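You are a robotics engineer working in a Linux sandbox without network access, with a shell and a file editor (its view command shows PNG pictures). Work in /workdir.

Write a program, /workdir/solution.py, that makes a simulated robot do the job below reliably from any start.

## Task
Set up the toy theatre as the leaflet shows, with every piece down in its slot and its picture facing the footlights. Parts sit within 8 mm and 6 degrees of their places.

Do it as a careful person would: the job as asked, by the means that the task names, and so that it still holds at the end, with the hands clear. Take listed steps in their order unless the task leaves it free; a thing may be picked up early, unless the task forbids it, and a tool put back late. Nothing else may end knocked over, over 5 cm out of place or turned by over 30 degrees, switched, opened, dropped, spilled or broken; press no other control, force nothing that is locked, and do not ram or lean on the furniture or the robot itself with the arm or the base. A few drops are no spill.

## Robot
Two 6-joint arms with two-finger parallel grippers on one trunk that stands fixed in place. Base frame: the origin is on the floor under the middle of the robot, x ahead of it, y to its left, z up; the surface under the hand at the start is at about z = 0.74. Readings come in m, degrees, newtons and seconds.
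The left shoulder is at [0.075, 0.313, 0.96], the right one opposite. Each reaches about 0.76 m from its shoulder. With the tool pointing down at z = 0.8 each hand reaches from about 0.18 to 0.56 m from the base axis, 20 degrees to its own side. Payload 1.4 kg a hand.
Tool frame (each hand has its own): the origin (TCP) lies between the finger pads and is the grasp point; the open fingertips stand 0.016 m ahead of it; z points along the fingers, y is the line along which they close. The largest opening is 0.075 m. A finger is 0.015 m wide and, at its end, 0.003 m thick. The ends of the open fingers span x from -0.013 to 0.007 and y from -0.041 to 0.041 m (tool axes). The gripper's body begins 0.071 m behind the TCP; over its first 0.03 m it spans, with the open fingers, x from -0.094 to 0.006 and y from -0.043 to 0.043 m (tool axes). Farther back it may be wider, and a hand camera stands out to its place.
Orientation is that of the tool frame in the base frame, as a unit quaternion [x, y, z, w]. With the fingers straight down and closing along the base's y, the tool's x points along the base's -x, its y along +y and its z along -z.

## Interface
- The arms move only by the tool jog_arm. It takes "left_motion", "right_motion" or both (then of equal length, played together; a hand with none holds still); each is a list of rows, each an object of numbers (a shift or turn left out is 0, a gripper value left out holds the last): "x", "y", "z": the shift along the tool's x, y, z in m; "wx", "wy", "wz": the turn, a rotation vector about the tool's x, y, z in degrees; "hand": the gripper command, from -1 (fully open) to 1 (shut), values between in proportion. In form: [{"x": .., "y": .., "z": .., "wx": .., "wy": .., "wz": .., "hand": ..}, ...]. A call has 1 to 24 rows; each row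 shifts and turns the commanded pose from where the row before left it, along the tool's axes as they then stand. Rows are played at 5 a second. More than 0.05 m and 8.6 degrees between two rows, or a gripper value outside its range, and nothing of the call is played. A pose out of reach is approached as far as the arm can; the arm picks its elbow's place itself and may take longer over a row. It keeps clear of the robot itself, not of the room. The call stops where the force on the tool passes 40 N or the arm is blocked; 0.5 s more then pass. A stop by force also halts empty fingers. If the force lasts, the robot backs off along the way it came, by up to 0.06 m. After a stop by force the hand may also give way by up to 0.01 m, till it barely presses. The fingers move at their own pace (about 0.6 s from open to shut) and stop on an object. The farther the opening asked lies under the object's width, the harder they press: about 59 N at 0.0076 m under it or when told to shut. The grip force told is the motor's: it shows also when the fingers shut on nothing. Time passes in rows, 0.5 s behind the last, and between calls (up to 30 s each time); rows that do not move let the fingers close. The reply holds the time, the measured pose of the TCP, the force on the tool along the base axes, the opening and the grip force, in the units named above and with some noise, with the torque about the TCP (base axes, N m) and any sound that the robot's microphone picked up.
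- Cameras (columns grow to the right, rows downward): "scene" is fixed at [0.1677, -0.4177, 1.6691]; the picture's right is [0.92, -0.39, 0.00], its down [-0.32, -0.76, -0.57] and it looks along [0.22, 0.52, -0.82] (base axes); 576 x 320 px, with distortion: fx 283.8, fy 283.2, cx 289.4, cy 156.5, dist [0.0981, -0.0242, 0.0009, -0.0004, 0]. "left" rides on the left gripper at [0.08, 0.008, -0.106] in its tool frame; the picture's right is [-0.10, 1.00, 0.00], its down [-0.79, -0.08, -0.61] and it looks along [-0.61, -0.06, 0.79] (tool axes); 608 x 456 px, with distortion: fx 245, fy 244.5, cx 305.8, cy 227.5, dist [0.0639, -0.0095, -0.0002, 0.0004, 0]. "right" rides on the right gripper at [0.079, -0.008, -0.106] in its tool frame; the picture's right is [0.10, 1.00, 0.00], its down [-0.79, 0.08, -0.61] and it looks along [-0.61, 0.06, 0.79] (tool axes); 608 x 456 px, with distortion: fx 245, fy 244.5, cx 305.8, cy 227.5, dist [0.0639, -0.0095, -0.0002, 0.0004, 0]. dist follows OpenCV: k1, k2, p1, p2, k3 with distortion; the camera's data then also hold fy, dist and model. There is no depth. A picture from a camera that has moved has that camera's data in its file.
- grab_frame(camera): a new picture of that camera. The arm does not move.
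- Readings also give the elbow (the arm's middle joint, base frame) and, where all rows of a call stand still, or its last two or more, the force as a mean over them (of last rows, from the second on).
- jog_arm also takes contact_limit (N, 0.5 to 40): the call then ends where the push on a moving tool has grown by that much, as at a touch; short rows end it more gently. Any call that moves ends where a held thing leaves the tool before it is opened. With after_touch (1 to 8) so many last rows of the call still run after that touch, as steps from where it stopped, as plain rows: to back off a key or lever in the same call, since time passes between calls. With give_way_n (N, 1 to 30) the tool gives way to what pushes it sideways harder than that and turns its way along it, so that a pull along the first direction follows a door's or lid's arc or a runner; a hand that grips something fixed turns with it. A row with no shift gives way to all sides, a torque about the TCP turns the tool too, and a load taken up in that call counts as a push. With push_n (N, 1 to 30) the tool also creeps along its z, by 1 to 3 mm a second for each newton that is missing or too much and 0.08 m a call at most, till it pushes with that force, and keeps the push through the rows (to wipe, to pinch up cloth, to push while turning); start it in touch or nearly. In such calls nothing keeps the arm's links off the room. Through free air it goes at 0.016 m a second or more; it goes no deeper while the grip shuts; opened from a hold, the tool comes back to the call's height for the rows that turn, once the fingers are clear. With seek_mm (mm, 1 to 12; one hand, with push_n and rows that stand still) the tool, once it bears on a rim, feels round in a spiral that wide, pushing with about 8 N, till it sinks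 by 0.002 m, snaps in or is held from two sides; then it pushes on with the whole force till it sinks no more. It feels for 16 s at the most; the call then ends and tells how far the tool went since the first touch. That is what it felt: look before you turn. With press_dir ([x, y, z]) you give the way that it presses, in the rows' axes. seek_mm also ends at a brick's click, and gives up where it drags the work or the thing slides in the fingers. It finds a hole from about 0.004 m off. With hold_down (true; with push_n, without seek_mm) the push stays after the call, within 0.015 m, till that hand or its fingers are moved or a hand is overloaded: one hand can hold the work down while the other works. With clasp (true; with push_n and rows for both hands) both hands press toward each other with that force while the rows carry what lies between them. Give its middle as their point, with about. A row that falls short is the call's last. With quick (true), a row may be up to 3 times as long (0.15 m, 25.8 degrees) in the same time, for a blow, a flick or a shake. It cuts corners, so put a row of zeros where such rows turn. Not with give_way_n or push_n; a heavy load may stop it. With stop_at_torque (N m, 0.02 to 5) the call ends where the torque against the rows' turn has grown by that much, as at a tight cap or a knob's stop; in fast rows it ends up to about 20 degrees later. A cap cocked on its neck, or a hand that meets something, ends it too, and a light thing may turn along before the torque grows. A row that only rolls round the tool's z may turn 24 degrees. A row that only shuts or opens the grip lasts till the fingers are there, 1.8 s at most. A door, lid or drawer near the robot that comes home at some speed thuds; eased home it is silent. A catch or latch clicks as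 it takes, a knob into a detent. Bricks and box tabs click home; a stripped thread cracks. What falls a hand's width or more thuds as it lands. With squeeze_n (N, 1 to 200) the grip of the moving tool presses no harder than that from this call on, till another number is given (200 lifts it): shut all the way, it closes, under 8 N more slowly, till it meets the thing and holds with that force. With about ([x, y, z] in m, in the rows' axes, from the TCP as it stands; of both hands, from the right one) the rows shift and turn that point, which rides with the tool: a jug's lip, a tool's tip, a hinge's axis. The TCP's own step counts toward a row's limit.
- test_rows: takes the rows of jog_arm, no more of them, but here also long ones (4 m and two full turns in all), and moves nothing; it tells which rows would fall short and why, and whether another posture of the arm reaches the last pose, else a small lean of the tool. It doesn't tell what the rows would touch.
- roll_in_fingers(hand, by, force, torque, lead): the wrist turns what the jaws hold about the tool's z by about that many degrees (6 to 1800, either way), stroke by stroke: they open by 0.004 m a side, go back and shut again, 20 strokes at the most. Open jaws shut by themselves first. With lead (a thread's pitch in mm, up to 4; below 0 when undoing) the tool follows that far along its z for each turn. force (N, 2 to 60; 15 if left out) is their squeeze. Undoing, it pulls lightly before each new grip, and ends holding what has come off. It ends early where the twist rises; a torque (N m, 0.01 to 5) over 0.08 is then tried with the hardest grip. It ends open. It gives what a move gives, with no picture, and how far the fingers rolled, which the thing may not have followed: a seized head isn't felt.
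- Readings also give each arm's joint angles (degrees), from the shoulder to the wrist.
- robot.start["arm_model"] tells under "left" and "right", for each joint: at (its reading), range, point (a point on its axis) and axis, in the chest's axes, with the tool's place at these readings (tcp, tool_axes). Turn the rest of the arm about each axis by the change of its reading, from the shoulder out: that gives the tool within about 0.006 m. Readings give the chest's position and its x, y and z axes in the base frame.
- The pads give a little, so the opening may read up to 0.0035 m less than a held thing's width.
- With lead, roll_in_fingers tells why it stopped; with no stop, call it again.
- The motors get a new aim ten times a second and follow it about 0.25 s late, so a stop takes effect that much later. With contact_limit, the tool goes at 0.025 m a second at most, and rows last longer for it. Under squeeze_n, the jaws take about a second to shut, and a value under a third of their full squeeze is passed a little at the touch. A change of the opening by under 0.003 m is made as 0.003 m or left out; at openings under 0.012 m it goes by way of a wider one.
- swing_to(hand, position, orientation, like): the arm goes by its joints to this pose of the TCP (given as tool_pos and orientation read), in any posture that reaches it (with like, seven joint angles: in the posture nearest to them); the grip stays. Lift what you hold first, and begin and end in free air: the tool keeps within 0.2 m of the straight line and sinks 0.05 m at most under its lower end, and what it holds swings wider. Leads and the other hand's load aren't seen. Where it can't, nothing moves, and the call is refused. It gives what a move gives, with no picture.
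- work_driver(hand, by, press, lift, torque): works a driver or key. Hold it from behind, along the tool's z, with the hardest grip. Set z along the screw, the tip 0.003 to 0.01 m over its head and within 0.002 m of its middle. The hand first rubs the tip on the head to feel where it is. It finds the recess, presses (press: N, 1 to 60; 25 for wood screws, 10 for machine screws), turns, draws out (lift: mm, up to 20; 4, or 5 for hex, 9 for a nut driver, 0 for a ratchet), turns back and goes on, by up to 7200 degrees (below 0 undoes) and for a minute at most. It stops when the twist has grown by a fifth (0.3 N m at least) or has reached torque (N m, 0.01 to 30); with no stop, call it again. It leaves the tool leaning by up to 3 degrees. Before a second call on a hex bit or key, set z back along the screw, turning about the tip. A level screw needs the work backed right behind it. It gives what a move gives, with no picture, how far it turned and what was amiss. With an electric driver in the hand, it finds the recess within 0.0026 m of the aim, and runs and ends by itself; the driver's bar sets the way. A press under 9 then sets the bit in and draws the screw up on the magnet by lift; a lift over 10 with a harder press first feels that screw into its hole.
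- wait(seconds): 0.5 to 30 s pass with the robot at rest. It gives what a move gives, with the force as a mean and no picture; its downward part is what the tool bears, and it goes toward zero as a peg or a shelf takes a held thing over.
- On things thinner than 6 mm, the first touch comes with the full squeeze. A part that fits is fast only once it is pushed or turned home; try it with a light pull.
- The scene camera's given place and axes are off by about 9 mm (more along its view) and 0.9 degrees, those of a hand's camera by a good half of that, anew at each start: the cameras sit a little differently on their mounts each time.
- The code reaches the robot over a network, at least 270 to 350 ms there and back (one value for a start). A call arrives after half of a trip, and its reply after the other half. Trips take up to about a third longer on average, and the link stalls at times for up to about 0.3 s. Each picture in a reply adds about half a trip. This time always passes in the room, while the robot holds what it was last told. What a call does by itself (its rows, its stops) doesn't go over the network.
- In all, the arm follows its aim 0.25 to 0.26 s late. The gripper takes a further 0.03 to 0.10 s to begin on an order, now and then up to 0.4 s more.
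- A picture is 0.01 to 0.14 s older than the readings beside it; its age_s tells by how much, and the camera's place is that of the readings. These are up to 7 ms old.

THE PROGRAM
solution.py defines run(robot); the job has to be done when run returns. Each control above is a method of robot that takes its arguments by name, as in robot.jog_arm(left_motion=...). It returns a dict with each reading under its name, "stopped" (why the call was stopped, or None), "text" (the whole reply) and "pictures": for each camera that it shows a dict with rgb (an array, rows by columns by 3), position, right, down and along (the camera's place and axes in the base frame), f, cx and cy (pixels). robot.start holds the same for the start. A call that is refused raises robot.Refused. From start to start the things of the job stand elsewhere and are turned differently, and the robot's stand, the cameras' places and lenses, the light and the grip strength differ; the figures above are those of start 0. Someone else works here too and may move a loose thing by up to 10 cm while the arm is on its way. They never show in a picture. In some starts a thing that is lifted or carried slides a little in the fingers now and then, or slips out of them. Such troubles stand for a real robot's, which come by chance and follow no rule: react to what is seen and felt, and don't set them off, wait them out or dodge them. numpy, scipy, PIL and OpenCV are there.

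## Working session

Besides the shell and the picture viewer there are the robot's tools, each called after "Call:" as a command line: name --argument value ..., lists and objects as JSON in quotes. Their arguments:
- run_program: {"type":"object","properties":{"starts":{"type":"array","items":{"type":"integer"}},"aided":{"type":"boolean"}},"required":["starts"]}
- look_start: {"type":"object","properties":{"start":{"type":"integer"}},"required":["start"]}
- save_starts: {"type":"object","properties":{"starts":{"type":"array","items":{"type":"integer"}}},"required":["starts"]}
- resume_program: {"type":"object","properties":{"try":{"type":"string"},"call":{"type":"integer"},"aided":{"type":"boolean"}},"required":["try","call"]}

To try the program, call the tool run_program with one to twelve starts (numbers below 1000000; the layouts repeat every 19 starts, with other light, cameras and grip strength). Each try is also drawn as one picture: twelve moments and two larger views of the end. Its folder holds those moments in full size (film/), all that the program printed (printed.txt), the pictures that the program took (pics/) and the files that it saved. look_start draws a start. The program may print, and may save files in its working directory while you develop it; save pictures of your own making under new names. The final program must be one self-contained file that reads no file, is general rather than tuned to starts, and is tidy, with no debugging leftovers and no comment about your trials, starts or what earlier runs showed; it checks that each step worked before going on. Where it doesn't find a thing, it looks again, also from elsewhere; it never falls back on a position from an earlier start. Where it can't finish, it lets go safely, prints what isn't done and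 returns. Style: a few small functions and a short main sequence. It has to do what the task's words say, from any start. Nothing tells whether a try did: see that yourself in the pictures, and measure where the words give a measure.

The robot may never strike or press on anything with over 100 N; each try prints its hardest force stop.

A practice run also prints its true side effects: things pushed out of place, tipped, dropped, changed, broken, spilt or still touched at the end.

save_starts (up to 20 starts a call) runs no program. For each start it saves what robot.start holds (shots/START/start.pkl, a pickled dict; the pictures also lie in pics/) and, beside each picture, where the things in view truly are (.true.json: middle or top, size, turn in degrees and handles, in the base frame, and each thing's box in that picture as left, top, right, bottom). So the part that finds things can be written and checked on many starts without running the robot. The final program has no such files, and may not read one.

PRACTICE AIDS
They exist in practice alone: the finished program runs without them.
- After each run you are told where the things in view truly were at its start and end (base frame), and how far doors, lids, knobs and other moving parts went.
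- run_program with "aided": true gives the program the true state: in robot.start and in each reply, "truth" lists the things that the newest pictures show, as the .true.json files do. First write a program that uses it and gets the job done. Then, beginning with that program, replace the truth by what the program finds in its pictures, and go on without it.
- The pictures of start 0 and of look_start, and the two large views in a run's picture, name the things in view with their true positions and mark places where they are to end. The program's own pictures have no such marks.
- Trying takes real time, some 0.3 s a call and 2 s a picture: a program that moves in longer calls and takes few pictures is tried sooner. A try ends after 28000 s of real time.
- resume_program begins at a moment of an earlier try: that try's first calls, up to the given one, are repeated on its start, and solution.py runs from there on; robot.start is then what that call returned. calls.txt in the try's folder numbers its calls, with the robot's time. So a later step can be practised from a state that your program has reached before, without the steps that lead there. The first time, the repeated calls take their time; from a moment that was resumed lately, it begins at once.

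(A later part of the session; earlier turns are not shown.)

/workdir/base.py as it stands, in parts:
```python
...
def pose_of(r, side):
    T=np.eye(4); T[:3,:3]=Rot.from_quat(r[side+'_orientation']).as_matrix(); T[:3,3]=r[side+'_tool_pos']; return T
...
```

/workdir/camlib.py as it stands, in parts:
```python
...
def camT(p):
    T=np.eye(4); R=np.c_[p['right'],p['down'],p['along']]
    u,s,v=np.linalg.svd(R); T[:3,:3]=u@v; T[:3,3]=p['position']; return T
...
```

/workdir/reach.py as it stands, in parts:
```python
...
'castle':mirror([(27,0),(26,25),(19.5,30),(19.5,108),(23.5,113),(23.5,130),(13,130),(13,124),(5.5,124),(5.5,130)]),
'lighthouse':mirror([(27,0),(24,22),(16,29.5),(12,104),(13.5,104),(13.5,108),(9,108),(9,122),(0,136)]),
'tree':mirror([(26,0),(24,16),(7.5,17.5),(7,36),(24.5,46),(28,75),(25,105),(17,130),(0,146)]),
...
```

```bash
mkdir -p /workdir/src && cd /workdir && cat > src/00_head.py <<'EOF'
"""Sets up the toy theatre: finds the boards, then seats every part in the order of the leaflet.

Lengths are in metres and angles in radians; only the drawings of the things are in millimetres.
"""
from types import SimpleNamespace

import cv2
import numpy as np
from scipy.spatial.transform import Rotation

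MM = 0.001
DEG = np.pi / 180
UP = np.array([0.0, 0.0, 1.0])
RNG = np.random.default_rng(1)


# ---------------------------------------------------------------- poses

def rigid(shift=(0, 0, 0), turn=(0, 0, 0)):
    pose = np.eye(4)
    pose[:3, :3] = cv2.Rodrigues(np.array(turn, float))[0]
    pose[:3, 3] = shift
    return pose


def inverse(pose):
    return np.linalg.inv(pose)


def carried(pose, points):
    return points @ pose[:3, :3].T + pose[:3, 3]


def twist_between(a, b):
    """Shift and turn from pose a to pose b, in the axes of a."""
    step = inverse(a) @ b
    return np.r_[step[:3, 3], Rotation.from_matrix(step[:3, :3]).as_rotvec()]


def adjoint(pose):
    """Takes a twist in the axes of the pose to the outer axes."""
    out = np.zeros((6, 6))
    out[:3, :3] = out[3:, 3:] = pose[:3, :3]
    out[:3, 3:] = np.cross(pose[:3, 3], pose[:3, :3].T).T
    return out


def norm(vectors):
    return np.sqrt((vectors * vectors).sum(-1))


def unit(vectors):
    return vectors / np.maximum(norm(vectors), 1e-12)[..., None]


def spread(shift_mm, turn_deg):
    """Standard deviations of a twist."""
    return np.r_[np.ones(3) * shift_mm * MM, np.ones(3) * turn_deg * DEG]

EOF
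cat > src/10_things.py <<'EOF'

# ---------------------------------------------------------------- drawings of the things

COLOURS = dict(
    unknown=(0, 0, 0), table=(190, 122, 58), pine=(198, 165, 105), pine_side=(150, 115, 65), oak=(165, 120, 72),
    oak_side=(95, 55, 28), hole=(45, 28, 12), ply=(195, 160, 105), blue=(45, 70, 110), teal=(45, 105, 95),
    green=(70, 92, 35), olive=(100, 85, 40), brown=(105, 62, 32), grey=(135, 118, 100), slate=(85, 75, 70),
    red=(140, 35, 28), white=(210, 195, 170), cream=(200, 180, 135), yellow=(190, 145, 45), black=(40, 32, 28),
    sea=(70, 105, 115), haze=(185, 170, 140), air=(110, 140, 160), finger=(45, 42, 40), paper=(220, 212, 200))
INK = {name: i for i, name in enumerate(COLOURS)}
PALETTE = np.array(list(COLOURS.values()), np.float32)
TABLE_Z = 0.74
TAB_DEPTH = 22
SLOT_WIDTH = 5.6


def box(left, right, low, high):
    return [(left, low), (right, low), (right, high), (left, high)]


def mirrored(half):
    return half + [(-x, y) for x, y in half[::-1] if x]


def waves(count, half_width, height):
    steps = np.arange(4 * count + 1)
    crest = zip(half_width * (1 - steps / (2 * count)), height - 8.5 * np.abs(np.sin(np.pi * steps / 4)))
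    return [(half_width, 0), *crest, (-half_width, 0)]


def bands(*tops_and_inks):
    """Level stripes of paint, from the bottom up."""
    tops = [0, *tops_and_inks[::2]]
    return [(ink, box(-200, 200, low, high)) for low, high, ink in zip(tops, tops[1:], tops_and_inks[1::2])]


def along_lines(starts, ends, step=0.001):
    """Evenly spaced points on straight lines, and the direction of each."""
    counts = np.maximum(np.round(norm(ends - starts) / step).astype(int), 1)
    line = np.repeat(np.arange(len(starts)), counts)
    part = np.concatenate([(np.arange(n) + 0.5) / n for n in counts])
    return starts[line] + part[:, None] * (ends - starts)[line], unit(ends - starts)[line]


class Shape:
    """An outline in x and y, drawn out along z from `back` to `front`, with paint on its front."""
    CELL = 0.25 * MM

    def __init__(self, outline, back, front, ground, rim, paint=()):
        self.outline = np.array(outline, float) * MM
        self.back, self.front, self.ground, self.rim = back * MM, front * MM, INK[ground], INK[rim]
        self.low = np.r_[self.outline.min(0), self.back]
        self.high = np.r_[self.outline.max(0), self.front]
        self.origin = self.low[:2] - 0.03
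        self.picture = np.zeros(((self.high[:2] + 0.03 - self.origin) / self.CELL).astype(int)[::-1], np.uint8)
        self._fill(self.outline, self.ground)
        inside = (self.picture > 0).astype(np.uint8)
        patches = [np.array(patch, float) * MM for _, patch in paint]
        for (ink, _), patch in zip(paint, patches):
            self._fill(patch, INK[ink])
        self.picture *= inside
        self.field = self.CELL * (cv2.distanceTransform(1 - inside, cv2.DIST_L2, 5) - cv2.distanceTransform(inside, cv2.DIST_L2, 5))
        self.edge_points, self.edge_ways = self._edges(patches)

    def _fill(self, polygon, ink):
        cells = ((polygon - self.origin) / self.CELL - 0.5) * 16
        cv2.fillPoly(self.picture, [np.round(cells).astype(np.int32)], ink, shift=4)

    def _edges(self, patches):
        def at(polygon, z):
            return np.c_[polygon, np.full(len(polygon), z)]

        rings = [at(self.outline, self.front), at(self.outline, self.back)]
        starts, ends = list(rings), [np.roll(ring, 1, 0) for ring in rings]
        if self.front - self.back > 0.01:
            starts.append(rings[0])
            ends.append(rings[1])
        points, ways = along_lines(np.vstack(starts), np.vstack(ends))
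        for patch in patches:
            more, more_ways = along_lines(at(patch, self.front), at(np.roll(patch, 1, 0), self.front))
            keep = self.read(self.field, more) < -0.001
            points, ways = np.vstack([points, more[keep]]), np.vstack([ways, more_ways[keep]])
        _, first = np.unique(np.round(points / (0.2 * MM)), axis=0, return_index=True)
        first.sort()
        return points[first], ways[first]

    def read(self, raster, points):
        cells = ((points[..., :2] - self.origin) / self.CELL).astype(int)
        return raster[np.clip(cells[..., 1], 0, raster.shape[0] - 1), np.clip(cells[..., 0], 0, raster.shape[1] - 1)]

    def distance(self, points):
        """How far points (own axes) are from the shape; below zero inside it."""
        near = np.clip(points[..., :2], self.origin, self.high[:2] + 0.03)
        aside = self.read(self.field, near) + 0.7 * norm(points[..., :2] - near)
        over = np.maximum(points[..., 2] - self.front, self.back - points[..., 2])
        return np.hypot(np.maximum(aside, 0), np.maximum(over, 0)) + np.minimum(np.maximum(aside, over), 0)

    def hit(self, eye, rays):
        """Where rays (own axes) first meet the shape: the multiple of each ray, and the ink there."""
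        depth, ink = np.full(len(rays), np.inf), np.zeros(len(rays), int)
        rays = np.where(np.abs(rays) < 1e-9, 1e-9, rays)
        a, b = (self.low - eye) / rays, (self.high - eye) / rays
        near = np.flatnonzero(np.maximum(np.minimum(a, b).max(1), 0) <= np.maximum(a, b).min(1))
        rays = rays[near]
        start = self.outline - eye[:2]
        side = np.roll(self.outline, 1, 0) - self.outline
        slant = rays[:, :1] * side[:, 1] - rays[:, 1:2] * side[:, 0] + 1e-15
        reach = (start[:, 0] * side[:, 1] - start[:, 1] * side[:, 0]) / slant
        part = (start[:, 0] * rays[:, 1:2] - start[:, 1] * rays[:, :1]) / slant
        z = eye[2] + reach * rays[:, 2:]
        to_rim = np.where((part >= 0) & (part <= 1) & (z >= self.back) & (z <= self.front) & (reach > 0), reach, np.inf).min(1)
        from_front = eye[2] > self.front
        to_face = ((self.front if from_front else self.back) - eye[2]) / rays[:, 2]
        face_ink = self.read(self.picture, eye + to_face[:, None] * rays)
        to_face[(face_ink == 0) | (to_face <= 0)] = np.inf
        depth[near] = np.minimum(to_rim, to_face)
        ink[near] = np.where(to_face < to_rim, face_ink if from_front else self.ground, self.rim)
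        return depth, ink


def cutout(figure, tabs, seat, stock, paint):
    """A piece of scenery. Tabs are (middle, length); seat is its place on the stage, stock its holder and place there."""
    outline = list(figure)
    for middle, length in tabs:
        tab = [(middle - length / 2, 0), (middle - length / 2, -TAB_DEPTH), (middle + length / 2, -TAB_DEPTH), (middle + length / 2, 0)]
        foot = [i for i in range(len(outline)) if outline[i - 1][1] == outline[i][1] == 0 and outline[i - 1][0] < middle < outline[i][0]]
        outline[foot[0]:foot[0]] = tab
    return SimpleNamespace(shape=Shape(outline, -2.5, 2.5, 'ply', 'ply', paint), tabs=tabs, seat=seat, stock=stock)


CUTOUTS = {
    'teal wave': cutout(waves(5, 66, 29), [(0, 90)], (0, -8), ('right holder', 60, -30), bands(29, 'teal')),
    'blue wave': cutout(waves(4, 58, 50), [(0, 70)], (0, 60), ('left holder', 0, -30), bands(50, 'blue')),
    'ship': cutout(mirrored([(33, 0), (45, 30), (35, 30), (24, 72), (9, 87), (9, 98)]), [(0, 36)], (5, 26), ('right holder', -69, -30),
                   bands(6, 'blue', 18, 'brown', 24, 'yellow', 30, 'brown', 87, 'white', 98, 'red')),
    'castle': cutout(mirrored([(27, 0), (26, 25), (19.5, 30), (19.5, 108), (23.5, 113), (23.5, 130), (13, 130), (13, 124), (5.5, 124), (5.5, 130)]),
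                     [(0, 30)], (88, 60), ('left holder', -60, 30), bands(30, 'green', 130, 'grey')),
    'lighthouse': cutout(mirrored([(27, 0), (24, 22), (16, 29.5), (12, 104), (13.5, 104), (13.5, 108), (9, 108), (9, 122), (0, 136)]),
                         [(0, 30)], (-88, 60), ('right holder', 60, 30),
                         bands(29.5, 'slate', 46, 'white', 62, 'red', 78, 'white', 94, 'red', 104, 'white', 108, 'black', 122, 'yellow', 136, 'black')),
    'tree': cutout(mirrored([(26, 0), (24, 16), (7.5, 17.5), (7, 36), (24.5, 46), (28, 75), (25, 105), (17, 130), (0, 146)]),
                   [(0, 30)], (100, -36), ('left holder', 60, 30), bands(16, 'olive', 36, 'brown', 146, 'green')),
    'cliff': cutout([(27, 0), (22, 25), (14, 50), (14, 80), (7, 108), (10, 128), (-1, 139), (-27, 142), (-27, 0)],
                    [(0, 30)], (-100, -36), ('right holder', -60, 30), bands(125, 'brown', 142, 'green')),
    'sky': cutout(mirrored([(115, 0), (115, 160)]), [(-60, 40), (60, 40)], (0, 96), ('left holder', 0, 90),
                  bands(50, 'sea', 90, 'haze', 160, 'air')),
    'arch': cutout(mirrored([(0, 134), (46, 140), (99, 119), (99, 0), (135, 0), (135, 171), (0, 194)]),
                   [(-116.3, 24), (116.3, 24)], (0, -72), ('right holder', 0, 90), bands(194, 'red')),
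}
LAMP_SEATS = [(-60, -100), (60, -100)]


def slots(cutouts_and_places):
    return [('hole', box(x + middle - (length + 1) / 2, x + middle + (length + 1) / 2, y - SLOT_WIDTH / 2, y + SLOT_WIDTH / 2))
            for piece, (x, y) in cutouts_and_places for middle, length in piece.tabs]


def sockets(places):
    return [('hole', box(x - 3.9, x + 3.9, y - 3.9, y + 3.9)) for x, y in places]


def holder(name):
    stock = [(piece, piece.stock[1:]) for piece in CUTOUTS.values() if piece.stock[0] == name]
    return Shape(box(-137.5, 137.5, -110, 110), -32, 0, 'pine', 'pine_side', slots(stock) + sockets([(0, -80)]))


BOARDS = {
    'stage': Shape(box(-140, 140, -117.5, 117.5), -48, 0, 'oak', 'oak_side',
                   slots((piece, piece.seat) for piece in CUTOUTS.values()) + sockets(LAMP_SEATS)),
    'left holder': holder('left holder'),
    'right holder': holder('right holder'),
}


def standing(x, y):
    """Pose, on a board, of a part that stands at (x, y) mm with its picture to the board's front."""
    return rigid((x * MM, y * MM, 0), (np.pi / 2, 0, 0))

EOF
cat > src/20_arm.py <<'EOF'

# ---------------------------------------------------------------- the arms
# Joint angles are counted so that both arms are alike: swing, shoulder, elbow, pitch, yaw and roll.

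SIDES = {'left': 1, 'right': -1}
UPPER_ARM, FOREARM, FOREARM_KINK, WRIST = 0.264, 0.2522, 13.76 * DEG, 0.074
WRIST_TO_TCP = np.array([0.0444, 0, 0.1662])
JOINT_LOW = np.array([-110, -60, 28, -88, -88, -118]) * DEG
JOINT_HIGH = np.array([110, 118, 165, 88, 88, 118]) * DEG
OPEN = 0.075


def shoulder(side):
    return np.array([0.06, 0.3 * SIDES[side], 0.96])


def arm_geometry(side, q):
    """Tool pose, and a point on and the direction of each joint's axis. Takes many postures at once."""
    def leaning(angle):
        return ahead * np.sin(angle)[..., None] + UP * np.cos(angle)[..., None]

    swing, lift, bend, pitch, yaw, roll = np.moveaxis(q, -1, 0)
    ahead = np.stack([np.cos(swing), np.sin(swing), 0 * swing], -1)
    across = np.cross(UP, ahead)
    root = shoulder(side) + 0 * ahead
    top = root + 0.02 * ahead
    elbow = top + UPPER_ARM * leaning(lift)
    wrist = elbow + FOREARM * leaning(lift + bend - FOREARM_KINK)
    link = leaning(lift + bend + pitch)
    centre = wrist + WRIST * link
    normal = np.cross(link, across)
    z = link * np.cos(yaw)[..., None] + across * np.sin(yaw)[..., None]
    x = -normal * np.cos(roll)[..., None] + np.cross(normal, z) * np.sin(roll)[..., None]
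    pose = np.zeros(swing.shape + (4, 4))
    pose[..., :3, :] = np.stack([x, np.cross(z, x), z, centre + WRIST_TO_TCP[0] * x + WRIST_TO_TCP[2] * z], -1)
    pose[..., 3, 3] = 1
    return pose, np.stack([root, top, elbow, wrist, centre, centre], -2), np.stack([UP + 0 * x, across, across, across, normal, z], -2)


def tool_pose(side, q):
    return arm_geometry(side, q)[0]


def joint_angles(side, pose):
    """The posture that brings the tool to a pose. Takes many poses at once."""
    x, y, z, tcp = np.moveaxis(pose[..., :3, :], -1, 0)
    centre = tcp - WRIST_TO_TCP[0] * x - WRIST_TO_TCP[2] * z - shoulder(side)
    swing = np.arctan2(centre[..., 1], centre[..., 0])
    ahead = np.stack([np.cos(swing), np.sin(swing), 0 * swing], -1)
    across = np.cross(UP, ahead)
    slope = np.arctan2((z * ahead).sum(-1), z[..., 2]) % (2 * np.pi)
    normal = np.cross(ahead * np.sin(slope)[..., None] + UP * np.cos(slope)[..., None], across)
    out = norm(centre[..., :2]) - 0.02 - WRIST * np.sin(slope)
    high = centre[..., 2] - WRIST * np.cos(slope)
    fold = np.arccos(np.clip((out ** 2 + high ** 2 - UPPER_ARM ** 2 - FOREARM ** 2) / (2 * UPPER_ARM * FOREARM), -1, 1))
    lift = np.arctan2(out, high) - np.arctan2(FOREARM * np.sin(fold), UPPER_ARM + FOREARM * np.cos(fold))
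    bend = fold + FOREARM_KINK
    yaw = np.arcsin(np.clip((z * across).sum(-1), -1, 1))
    roll = np.arctan2((y * normal).sum(-1), -(x * normal).sum(-1))
    return np.stack([swing, lift, bend, slope - lift - bend, yaw, roll], -1)


def joint_room(q):
    """How far a posture is from the nearest joint limit."""
    return np.minimum(q - JOINT_LOW, JOINT_HIGH - q).min(-1)


def hand_balls(gap):
    """Balls (x, y, z, radius in the tool's axes) that fill the fingers, the gripper and its camera."""
    finger = [(11, 1.5, 3.5, (1, -5)), (3, 2, 4, (3, -3, -9)), (-7, 2.5, 5, (2, -6, -14)), (-19, 5, 7, (0, -11, -22)),
              (-34, 8, 10, (-3, -19, -36)), (-52, 12, 14, (-7, -30, -52, -72))]
    balls = [(x, sign * (gap / 2 / MM + y), z, r) for z, y, r, xs in finger for x in xs for sign in (-1, 1)]
    balls += [(x, y, -82, 18) for x in (-9, -32, -56, -79) for y in (-34, 0, 34)]
    balls += [(-44, 0, z, 33) for z in (-110, -140, -170)]
    balls += [(x, 0, -122, 10) for x in (0, 20, 40, 60)] + [(92, 0, -120, 22)]
    return np.array(balls) * MM


def arm_balls(side, q, gap):
    """Centres (base axes) and radii of balls that fill the hand and the arm; the hand's come first."""
    pose, joints, axes = arm_geometry(side, q)
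    hand = hand_balls(gap)
    top, elbow, wrist, centre = (joints[..., i, :] for i in (1, 2, 3, 4))
    links = [(centre + 0.055 * axes[..., 4, :], 0.035), (centre + 0.08 * axes[..., 4, :], 0.035), (wrist, 0.042), (elbow, 0.05)]
    links += [(wrist + (elbow - wrist) * t, 0.038) for t in (0.2, 0.4, 0.6, 0.8)]
    links += [(elbow + (top - elbow) * t, 0.045) for t in (0.25, 0.5, 0.75, 1)]
    in_hand = hand[:, :3] @ np.swapaxes(pose[..., :3, :3], -1, -2) + pose[..., None, :3, 3]
    return np.concatenate([in_hand, np.stack([p for p, _ in links], -2)], -2), np.r_[hand[:, 3], [r for _, r in links]]

EOF
cat > build.py <<'EOF'
import sys,glob
def source(upto='99'):
    return ''.join(open(f).read() for f in sorted(glob.glob('/workdir/src/*.py')) if f.split('/')[-1][:2]<=upto).rstrip('\n')+'\n'
if __name__=='__main__':
    s=source()
    open('/workdir/core.py','w').write(s)
    for extra in sys.argv[1:]: s+='\n\n'+open(extra).read()
    open('/workdir/solution.py','w').write(s)
    print(len(s.splitlines()),'lines')
EOF
cp solution.py tmp/solution_explore.py; python3 -c "
import build; open('core.py','w').write(build.source())
import time; t=time.time()
from core import *
print(time.time()-t)
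import pickle
from base import pose_of
for s in (0,1,5,9):
    r=pickle.load(open(f'shots/{s}/start.pkl','rb'))
    for c,sg in SIDES.items():
        T=pose_of(r,c); q=joint_angles(c,T); a=np.array(r[c+'_joint angles'])[[0,1,3,4,5,6]]
        print(np.round(q/DEG,2),a,np.abs(tool_pose(c,q)-T).max())
q=np.array([.3,.4,1.5,.5,.3,.7]); T,P,A=arm_geometry('left',q)
for j in range(6):
    d=twist_between(T,tool_pose('left',q+1e-5*np.eye(6)[j]))/1e-5
    print(np.round(adjoint(T)@d-np.r_[np.cross(P[j],A[j]),A[j]],4))
print({n:len(c.shape.edge_points) for n,c in CUTOUTS.items()})
"
```

```text
0.564913272857666
[39.8   3.99 90.67 85.    0.76 39.45] [-39.9   3.9  90.7  85.   90.7 -39.6] 5.551115123125783e-16
[42.69 14.93 77.23 87.52  0.18 42.47] [42.7 14.9 77.3 87.5 89.8 42.5] 4.440892098500626e-16
[38.8   5.   89.51 85.16  0.77 38.91] [-38.8   4.9  89.7  85.1  90.7 -38.9] 1.1102230246251565e-16
[  0.3    8.   118.25  53.41  -0.34  -0.27] [  0.3   8.  118.2  53.5  90.3  -0.3] 3.3306690738754696e-16
[-0.23  4.62 89.02 86.25  0.46  0.22] [ 0.3  4.6 89.  86.3 90.5 -0.2] 1.8171228410857054e-16
[25.41  6.73 86.96 86.87  0.14 25.18] [25.4  6.6 87.1 86.9 89.8 25.3] 4.440892098500626e-16
[29.46  5.92 88.1  85.82  0.3  29.35] [-29.4   5.8  88.2  85.8  90.4 -29.3] 2.220446049250313e-16
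[-36.86   5.5   88.6   85.65  -0.53 -36.75] [-36.9   5.5  88.6  85.7  90.6 -36.8] 5.551115123125783e-16
[-0. -0.  0.  0. -0. -0.]
[-0. -0. -0. -0. -0. -0.]
[-0. -0.  0. -0. -0. -0.]
[-0. -0.  0. -0. -0. -0.]
[-0. -0.  0.  0.  0. -0.]
[ 0. -0.  0.  0.  0.  0.]
{'teal wave': 876, 'blue wave': 860, 'ship': 1161, 'castle': 946, 'lighthouse': 1007, 'tree': 982, 'cliff': 893, 'sky': 2388, 'arch': 2486}
```

```bash
cd /workdir && cat > src/30_scene.py <<'EOF'

# ---------------------------------------------------------------- what is known, and how well
# One Kalman filter holds the errors of the arms, of the cameras' mounts and of every thing's pose.

class Frame:
    """A pose relative to a parent frame. Its six errors are part of the scene's state."""

    def __init__(self, scene, parent, local, deviation, shape=None, name=None):
        self.scene, self.parent, self.local, self.shape, self.name = scene, parent, local, shape, name
        self.part = scene.add(self, deviation)

    def pose(self):
        error = self.scene.error[self.part]
        own = self.local @ rigid(error[:3], error[3:])
        return own if self.parent is None else self.parent.pose() @ own

    def twists(self):
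        """How the frame moves (twist in base axes) with each of the scene's errors."""
        out = np.zeros((6, len(self.scene.error))) if self.parent is None else self.parent.twists()
        out[:, self.part] = adjoint(self.pose())
        return out

    def absorb(self, error):
        self.local = self.local @ rigid(error[:3], error[3:])

    def doubt(self, deviation):
        self.scene.covariance[self.part, self.part] += np.diag(deviation ** 2)

    def put(self, parent, local, deviation):
        """Forgets the old pose and takes a new one."""
        self.parent, self.local = parent, local
        self.scene.covariance[self.part] = self.scene.covariance[:, self.part] = 0
        self.doubt(deviation)

    def hang_on(self, parent):
        """Keeps the pose, and what is known about it, under a new parent."""
        pose, twists = self.pose(), self.twists()
        change = np.eye(len(self.scene.error))
        change[self.part] = adjoint(inverse(pose)) @ (twists - (parent.twists() if parent else 0))
        self.scene.covariance = change @ self.scene.covariance @ change.T
        self.parent, self.local = parent, inverse(parent.pose()) @ pose if parent else pose


class Linkage:
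    """The true pose of a tool. Its joints stand off their readings by a fixed offset and by some play."""
    OFFSET = np.array([1.5, 1.5, 1.5, 2.5, 2.5, 2.5]) * DEG
    PLAY = np.array([0.2, 0.3, 0.3, 0.3, 0.3, 0.3]) * DEG

    def __init__(self, scene, side, q):
        self.scene, self.side, self.q, self.shape = scene, side, q, None
        self.part = scene.add(self, np.r_[self.OFFSET, self.PLAY])
        self.errors = np.zeros(12)

    def off(self, q):
        """True less read joint angles, at read angles q."""
        errors = self.errors + self.scene.error[self.part]
        return errors[:6] + errors[6:] + 0 * q

    def true(self):
        return self.q + self.off(self.q)

    def pose(self):
        return tool_pose(self.side, self.true())

    def twists(self):
        _, points, axes = arm_geometry(self.side, self.true())
        out = np.zeros((6, len(self.scene.error)))
        out[:, self.part] = np.tile(np.c_[np.cross(points, axes), axes].T, 2)
        return out

    def absorb(self, error):
        self.errors = self.errors + error

    def went_to(self, q):
        """The farther a joint goes, the less of its former play remains."""
        kept = np.exp(-(np.abs(q - self.q) + 0.2 * np.abs(q - self.q).max()) / (25 * DEG))
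        fade = np.ones(len(self.scene.error))
        play = slice(self.part.start + 6, self.part.stop)
        fade[play] = kept
        self.scene.covariance *= np.outer(fade, fade)
        self.scene.covariance[play, play] += np.diag(self.PLAY ** 2 * (1 - kept ** 2))
        self.errors[6:] *= kept
        self.q = q


class Scene:
    """All frames, and their joint uncertainty. `error` is a correction that is being tried and isn't absorbed yet."""

    def __init__(self):
        self.frames, self.things = [], {}
        self.error, self.covariance = np.zeros(0), np.zeros((0, 0))

    def add(self, frame, deviation):
        first = len(self.error)
        self.frames.append(frame)
        self.error = np.r_[self.error, 0 * deviation]
        self.covariance = np.pad(self.covariance, (0, len(deviation)))
        self.covariance[first:, first:] = np.diag(deviation ** 2)
        return slice(first, len(self.error))

    def place(self, name, shape, parent, local, deviation):
        if name in self.things:
            self.things[name].put(parent, local, deviation)
        else:
            self.things[name] = Frame(self, parent, local, deviation, shape, name)
        return self.things[name]

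    def with_riders(self, thing):
        return [thing] + [other for other in self.things.values() if other.parent is thing]

    def solve(self, slopes, misses, weights):
        """The correction that fits these measurements, taken at the present one, and the covariance that goes with it."""
        weighted = slopes.T * weights
        covariance = np.linalg.solve(np.eye(len(self.error)) + self.covariance @ (weighted @ slopes), self.covariance)
        return covariance @ (weighted @ (misses + slopes @ self.error)), (covariance + covariance.T) / 2

    def accept(self, error, covariance):
        for frame in self.frames:
            frame.absorb(error[frame.part])
        self.error, self.covariance = 0 * error, covariance

    def cast(self, eye, rays):
        """What rays (base axes) meet first: the multiple of each ray, and the ink there."""
        depth = (TABLE_Z - eye[2]) / np.minimum(rays[:, 2], -1e-6)
        ink = np.where(np.abs(eye[0] + depth * rays[:, 0] - 0.5) < 0.42, INK['table'], INK['unknown'])
        for thing in self.things.values():
            back = inverse(thing.pose())
            its_depth, its_ink = thing.shape.hit(carried(back, eye), rays @ back[:3, :3].T)
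            ink = np.where(its_depth < depth, its_ink, ink)
            depth = np.minimum(its_depth, depth)
        return depth, ink

EOF
cat > src/40_vision.py <<'EOF'

# ---------------------------------------------------------------- matching drawings to pictures

TONES = np.array([[0.2, 0.2, 0.2], [1, -1, 0], [0.4, 0.4, -0.8]], np.float32)
PROFILE = np.arange(-3.5, 4)
DIRECTIONS = 12


def tones(rgb):
    """Lightness, redness and yellowness, whose steps don't depend on exposure or colour cast."""
    return np.log(np.maximum(rgb, 0) + 25) @ TONES.T


def pick(image, spots):
    """Interpolated values at an array of (column, row) spots."""
    spots = spots.astype(np.float32).reshape(len(spots), -1, 2)
    return cv2.remap(image, spots[..., 0], spots[..., 1], cv2.INTER_LINEAR, borderMode=cv2.BORDER_REPLICATE)


class View:
    """An undistorted picture, with the frame of the camera that took it."""

    def __init__(self, picture, frame):
        self.frame, self.maps = frame, {}
        self.focal, self.centre = np.array([picture['f'], picture['fy']]), np.array([picture['cx'], picture['cy']])
        lens = np.array([[picture['f'], 0, picture['cx']], [0, picture['fy'], picture['cy']], [0, 0, 1]])
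        self.size = np.array(picture['rgb'].shape[1::-1])
        across, down = cv2.initUndistortRectifyMap(lens, np.array(picture['dist'], float), None, lens, tuple(self.size), cv2.CV_32FC1)
        self.rgb = cv2.remap(np.float32(picture['rgb']), across, down, cv2.INTER_CUBIC)
        self.tones = tones(self.rgb)
        self.clear = np.uint8((across > 4) & (across < self.size[0] - 5) & (down > 4) & (down < self.size[1] - 5))
        self.clear[[0, -1]] = self.clear[:, [0, -1]] = 0

    def project(self, points):
        """Spots of points given in the camera's axes."""
        return points[..., :2] / np.maximum(points[..., 2:], 0.01) * self.focal + self.centre

    def rays(self, spots):
        flat = (spots.reshape(-1, 2) - self.centre) / self.focal
        return np.c_[flat, np.ones(len(flat))] @ self.frame.pose()[:3, :3].T

    def cells(self, spots):
        cells = np.clip(spots + 0.5, 0, self.size - 1).astype(np.int32)
        return cells[..., 1] * self.size[0] + cells[..., 0]

    def shows(self, spots):
        return self.clear.ravel()[self.cells(spots)] > 0

    def cover(self, centres, radii):
        """Leaves out the parts of the picture that lie behind these balls."""
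        local = carried(inverse(self.frame.pose()), centres)
        for spot, point, radius in zip(self.project(local), local, radii):
            if point[2] > radius:
                reach = self.focal[0] * radius * norm(point) / point[2] ** 2
                cv2.circle(self.clear, tuple(int(x) for x in spot), int(reach + 3), 0, -1)

    def steps_near(self, reach):
        """For each tone and direction, the strongest step of that kind within some pixels."""
        if reach not in self.maps:
            soft = cv2.GaussianBlur(self.tones, (0, 0), 0.8)
            across, down = (cv2.Sobel(soft, cv2.CV_32F, *order, scale=1 / 8) * self.clear[..., None] for order in ((1, 0), (0, 1)))
            size = across ** 2 + down ** 2 + 1e-9
            disc = cv2.getStructuringElement(cv2.MORPH_ELLIPSE, (2 * reach + 1,) * 2)
            maps = []
            for angle in np.arange(DIRECTIONS) * 2 * np.pi / DIRECTIONS:
                step = np.maximum(across * np.float32(np.cos(angle)) + down * np.float32(np.sin(angle)), 0)
                step *= step ** 2 / size > 0.8
                maps.append(np.moveaxis(cv2.dilate(np.uint8(np.minimum(step * 1000, 255)), disc), -1, 0).reshape(3, -1))
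            self.maps[reach] = np.array(maps).ravel()
        return self.maps[reach]


class Edges:
    """Points on the edges of some things that a view should show, with the steps in tone expected across them."""

    def __init__(self, view, things, spacing=3.0):
        self.view, self.things, self.scene = view, things, view.frame.scene
        self.owner = np.concatenate([np.full(len(thing.shape.edge_points), i) for i, thing in enumerate(things)])
        self.own_points = np.vstack([thing.shape.edge_points for thing in things])
        ways = np.vstack([thing.shape.edge_ways for thing in things])
        points = self.points()
        self.spots = view.project(points)
        course = view.project(self.points(ways * 0.001)) - self.spots
        self.normals = unit(course[:, ::-1] * [1, -1])
        seen = (points[:, 2] > 0.03) & view.shows(self.spots)
        self.keep(seen & (np.diff(np.floor(np.cumsum(norm(course) * seen) / spacing), prepend=0) > 0))
        if len(self.owner):
            self.expect()

    def __len__(self):
        return len(self.owner)

    def keep(self, chosen):
        for name in ('owner', 'own_points', 'spots', 'normals', 'steps'):
            if hasattr(self, name):
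                setattr(self, name, getattr(self, name)[chosen])

    def points(self, shift=0):
        """The points in the camera's axes, as things stand now."""
        back = inverse(self.view.frame.pose())
        poses = np.array([back @ thing.pose() for thing in self.things])[self.owner]
        return np.einsum('nij,nj->ni', poses[:, :3, :3], self.own_points + shift) + poses[:, :3, 3]

    def inks(self):
        """The inks across each edge, and whether the edge itself is in plain sight."""
        rays = self.view.rays(self.spots[:, None] + PROFILE[:, None] * self.normals[:, None])
        depth, ink = (x.reshape(len(self), -1) for x in self.scene.cast(self.view.frame.pose()[:3, 3], rays))
        own = self.points()[:, 2]
        return ink, (depth[:, 3:5].max(1) > own * 0.985) & (depth[:, 3:5].min(1) > own * 0.95)

    def expect(self):
        ink, in_sight = self.inks()
        blur = np.exp(-0.5 * (PROFILE[:, None] - PROFILE) ** 2)
        colours = np.einsum('ab,nbc->nac', blur / blur.sum(1, keepdims=True), PALETTE[ink])
        self.steps = np.diff(tones(colours), axis=1) * np.exp(-np.arange(-3, 4) ** 2 / 10)[:, None]
        self.keep(in_sight & (ink[:, 3] != ink[:, 4]) & (ink != INK['unknown']).all(1) & (norm(self.steps[:, 3]) > 0.03))

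    def drift(self):
        """How each point moves in the camera's axes, and its spot in the picture, with the scene's errors."""
        camera, points = self.view.frame.pose(), self.points()
        against = self.view.frame.twists()
        twists = np.array([adjoint(inverse(camera)) @ (thing.twists() - against) for thing in self.things])[self.owner]
        moves = twists[:, :3] + np.cross(twists[:, 3:], points[:, :, None], axis=1)
        slopes = moves[:, :2] - (points[:, :2] / points[:, 2:])[..., None] * moves[:, 2:]
        return moves, slopes * (self.view.focal / points[:, 2:])[..., None]

    def match(self, reach):
        """For each point: how far along its normal the expected step lies in the picture, and whether it was found."""
        spots = self.view.project(self.points())
        offsets = np.arange(-reach - 4.5, reach + 5)
        line = spots[:, None] + offsets[:, None] * self.normals[:, None]
        aside = self.normals[:, None, ::-1] * [1, -1]
        steps = np.diff(sum(pick(self.view.tones, line + k * aside) for k in (-1, 0, 1)) / 3, axis=1)
        windows = np.lib.stride_tricks.sliding_window_view(steps, 7, axis=1)
        size = (self.steps ** 2).sum((1, 2))[:, None]
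        gain = np.einsum('nsct,ntc->ns', windows, self.steps) / size
        likeness = gain / np.sqrt((windows ** 2 @ np.exp(-np.arange(-3, 4) ** 2 / 5)).sum(2) / size + 0.08)
        before, at, after = gain[:, :-2], gain[:, 1:-1], gain[:, 2:]
        shifts = np.arange(-reach, reach + 1)
        merit = np.where((at >= before) & (at >= after) & (at < 4), likeness[:, 1:-1], 0)
        best = np.arange(len(self)), np.argmax(merit - 0.25 * np.abs(shifts) / reach, 1)
        fine = 0.5 * (after - before)[best] / np.maximum((2 * at - before - after)[best], 1e-6)
        return shifts[best[1]] + np.clip(fine, -1, 1), merit[best] > 0.68


def hunt(edges, tries=1500, count=1):
    """Corrections, among those that the uncertainty allows, under which the edges fall near steps of their kind."""
    scene, view = edges.scene, edges.view
    few = RNG.permutation(len(edges))[:160]
    points, steps = edges.points()[few], edges.steps[few, 3]
    moves, slopes = (x[few] for x in edges.drift())
    sizes, ways = np.linalg.eigh(scene.covariance)
    root = ways * np.sqrt(np.maximum(sizes, 0))
    _, pixels, modes = np.linalg.svd(slopes.reshape(-1, len(root)) @ root / np.sqrt(len(few)), full_matrices=False)
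    modes, pixels = root @ modes[pixels > 0.7].T, pixels[pixels > 0.7]
    if not len(pixels) or pixels[0] < 1.2:
        return [0 * scene.error]
    moves = np.float32(moves @ modes).reshape(-1, len(pixels)).T
    heading = np.arctan2(edges.normals[few, 1], edges.normals[few, 0])[:, None] + np.pi * (steps < 0)
    layers = (np.round(heading * DIRECTIONS / (2 * np.pi)).astype(np.int32) % DIRECTIONS * 3 + np.arange(3)) * view.clear.size
    enough = np.float32(np.minimum(450 * np.abs(steps), 150) + 1)
    weights = np.float32(steps ** 2 / (steps ** 2).sum(1, keepdims=True) / enough)
    guesses = RNG.standard_normal((tries, len(pixels)))
    for reach in [r for r in (7, 7, 4, 4, 2, 2) if r < 1.7 * pixels[0] or r == 2]:
        cells = view.cells(view.project(np.float32(points) + (np.float32(guesses) @ moves).reshape(len(guesses), -1, 3)))
        found = (np.minimum(view.steps_near(reach)[cells[..., None] + layers], enough) * weights).sum(2)
        scores = ((found - 0.35) * view.clear.ravel()[cells]).mean(1) - 0.003 * (guesses ** 2).sum(1)
        ranked = guesses[np.argsort(-scores)]
        best = ranked[:40]
        guesses = np.vstack([best, np.repeat(best, 20, 0) + RNG.standard_normal((800, len(pixels))) * np.minimum(0.6, 0.6 * reach / pixels)])
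    chosen = []
    for guess in ranked[:200]:
        if len(chosen) < count and all(norm((guess - other) * pixels) > 8 for other in chosen):
            chosen.append(guess)
    return [modes @ guess for guess in chosen]


def refine(view, things, start, kind=Edges):
    """Fits things to a view from a trial correction on. Tells how many of their edge points then match; absorbs nothing."""
    scene = view.frame.scene
    scene.error, fit = start, None
    for reaches in ((5, 3), (3, 2, 2)):
        edges = kind(view, things)
        if len(edges) < 12:
            fit = None
            break
        for reach in reaches:
            shifts, found = edges.match(reach)
            slopes = np.einsum('na,nas->ns', edges.normals, edges.drift()[1])
            noise = 1 + (0.7 * MM * view.focal[0] / edges.points()[:, 2]) ** 2
            error = scene.error
            for _ in range(3):
                left = shifts - slopes @ (error - scene.error)
                error, covariance = scene.solve(slopes, shifts, found / noise / (1 + (left / (0.45 * reach)) ** 2) ** 2)
            scene.error = error
        fit = SimpleNamespace(error=error, covariance=covariance, edges=edges, good=found & (np.abs(left) < 0.7 + 0.3 * np.sqrt(noise)))
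        fit.share, fit.merit = fit.good.mean(), (fit.good - 0.35).sum()
    scene.error = 0 * start
    return fit


def best_fit(view, things, tries=1500, count=1, kind=Edges):
    edges = kind(view, things)
    if len(edges) < 12:
        return None
    fits = [refine(view, things, start, kind) for start in hunt(edges, tries, count)]
    return max((fit for fit in fits if fit), key=lambda fit: fit.merit, default=None)

EOF
cat > viz.py <<'EOF'
import numpy as np, cv2
def draw(view,fits,scale=2):
    im=cv2.resize(np.uint8(np.clip(view.rgb*(0.6+0.4*view.clear[...,None]),0,255)),None,fx=scale,fy=scale,interpolation=cv2.INTER_CUBIC)
    for f in fits:
        if f is None: continue
        e=f.edges; 
        for s,g in zip(getattr(f,'spots',e.spots),f.good):
            cv2.circle(im,(int((s[0]+.5)*scale*16-8),int((s[1]+.5)*scale*16-8)),16,(0,255,0) if g else (255,0,255),-1,cv2.LINE_AA,4)
    return im
def tile(ims,cols,out):
    h=max(i.shape[0] for i in ims); w=max(i.shape[1] for i in ims)
    W=np.zeros((h*((len(ims)+cols-1)//cols),w*cols,3),np.uint8)
    for k,i in enumerate(ims): W[k//cols*h:k//cols*h+i.shape[0],k%cols*w:k%cols*w+i.shape[1]]=i
    cv2.imwrite(out,W[...,::-1])
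EOF
cat > t_vis1.py <<'EOF'
import build; open('core.py','w').write(build.source())
from core import *
import pickle,json,time,sys,viz
from camlib import camT
def truth(s):
    out={}
    for x in json.load(open(f'shots/{s}/pics/000_scene.true.json'))['things']:
        n=x['name']
        if n=='theatre stage': out['stage']=rigid((*x['centre'][:2],.788),(0,0,x['yaw']*DEG))
        elif 'holder' in n: out['left holder' if x['centre'][1]>0 else 'right holder']=rigid((*x['centre'][:2],.772),(0,0,x['yaw']*DEG))
    return out
def make(s):
    sc=Scene()
    for n,T in truth(s).items():
        sc.place(n,BOARDS[n],None,T,spread(np.array([.5,.5,.1]),np.array([.02,.02,.4])))
    for n,c in CUTOUTS.items():
        if c.stock[0] in sc.things: sc.place(n,c.shape,sc.things[c.stock[0]],standing(*c.stock[1:]),spread(np.array([.5,.2,.3]),np.array([.8,.3,.2])))
    return sc
if __name__=='__main__':
  ims=[]
  for s in map(int,sys.argv[1:]):
    r=pickle.load(open(f'shots/{s}/start.pkl','rb'))
    for c in ('left','right'):
        sc=make(s); p=r['pictures'][c]
        cam=Frame(sc,None,camT(p),spread(12,2.5)); v=View(p,cam)
        v.clear[:]&=1-cv2.dilate(np.uint8((v.rgb.max(2)<75)&(np.arange(456)[:,None]>180)&(np.ptp(v.rgb,axis=2)<22)),np.ones((5,5),np.uint8)); v.clear[340:]=0
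        t=time.time(); fits=[]
        groups=sorted([sc.with_riders(sc.things[n]) for n in BOARDS if n in sc.things],key=lambda g:-len(Edges(v,g)))
        for g in groups:
            f=best_fit(v,g); fits.append(f)
            if f: 
                print(s,c,g[0].name,len(f.edges),round(f.share,2),end=' | ')
                if f.share>.5: sc.accept(f.error,f.covariance)
                else: sc.error=f.error
                f.spots=v.project(f.edges.points()); sc.error=0*sc.error
        print(np.round(twist_between(camT(p),cam.pose())/spread(1,1),1),round(time.time()-t,1))
        ims.append(viz.draw(v,fits,1.5)[:500])
  viz.tile(ims,2,'tmp/m.png')
EOF
python3 t_vis1.py 0 4 6
```

```text
0 left left holder 514 0.68 | 0 left stage 392 0.7 | 0 left right holder 33 0.76 | [ -4.2  -8.8 -15.7  -3.    2.3   1.3] 0.7
0 right right holder 955 0.72 | 0 right stage 374 0.68 | 0 right left holder 336 0.62 | [ 4.1  1.3 -6.  -0.   1.2  0.7] 0.6
4 left left holder 693 0.73 | 4 left stage 377 0.77 | 4 left right holder 31 0.81 | [-7.7  6.8 -0.4  1.5  0.2 -3.6] 0.5
4 right right holder 536 0.55 | 4 right stage 244 0.61 | [-1.8 -2.2  8.7 -0.8  1.4 -1. ] 0.4
6 left left holder 696 0.72 | 6 left stage 483 0.73 | 6 left right holder 130 0.56 | [-7.4 -5.7 -2.  -4.6  1.5 -5. ] 0.5
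6 right right holder 574 0.72 | 6 right stage 496 0.75 | 6 right left holder 113 0.44 | [-0.9 -2.3 -9.1 -2.4  1.2 -1.6] 0.5
```

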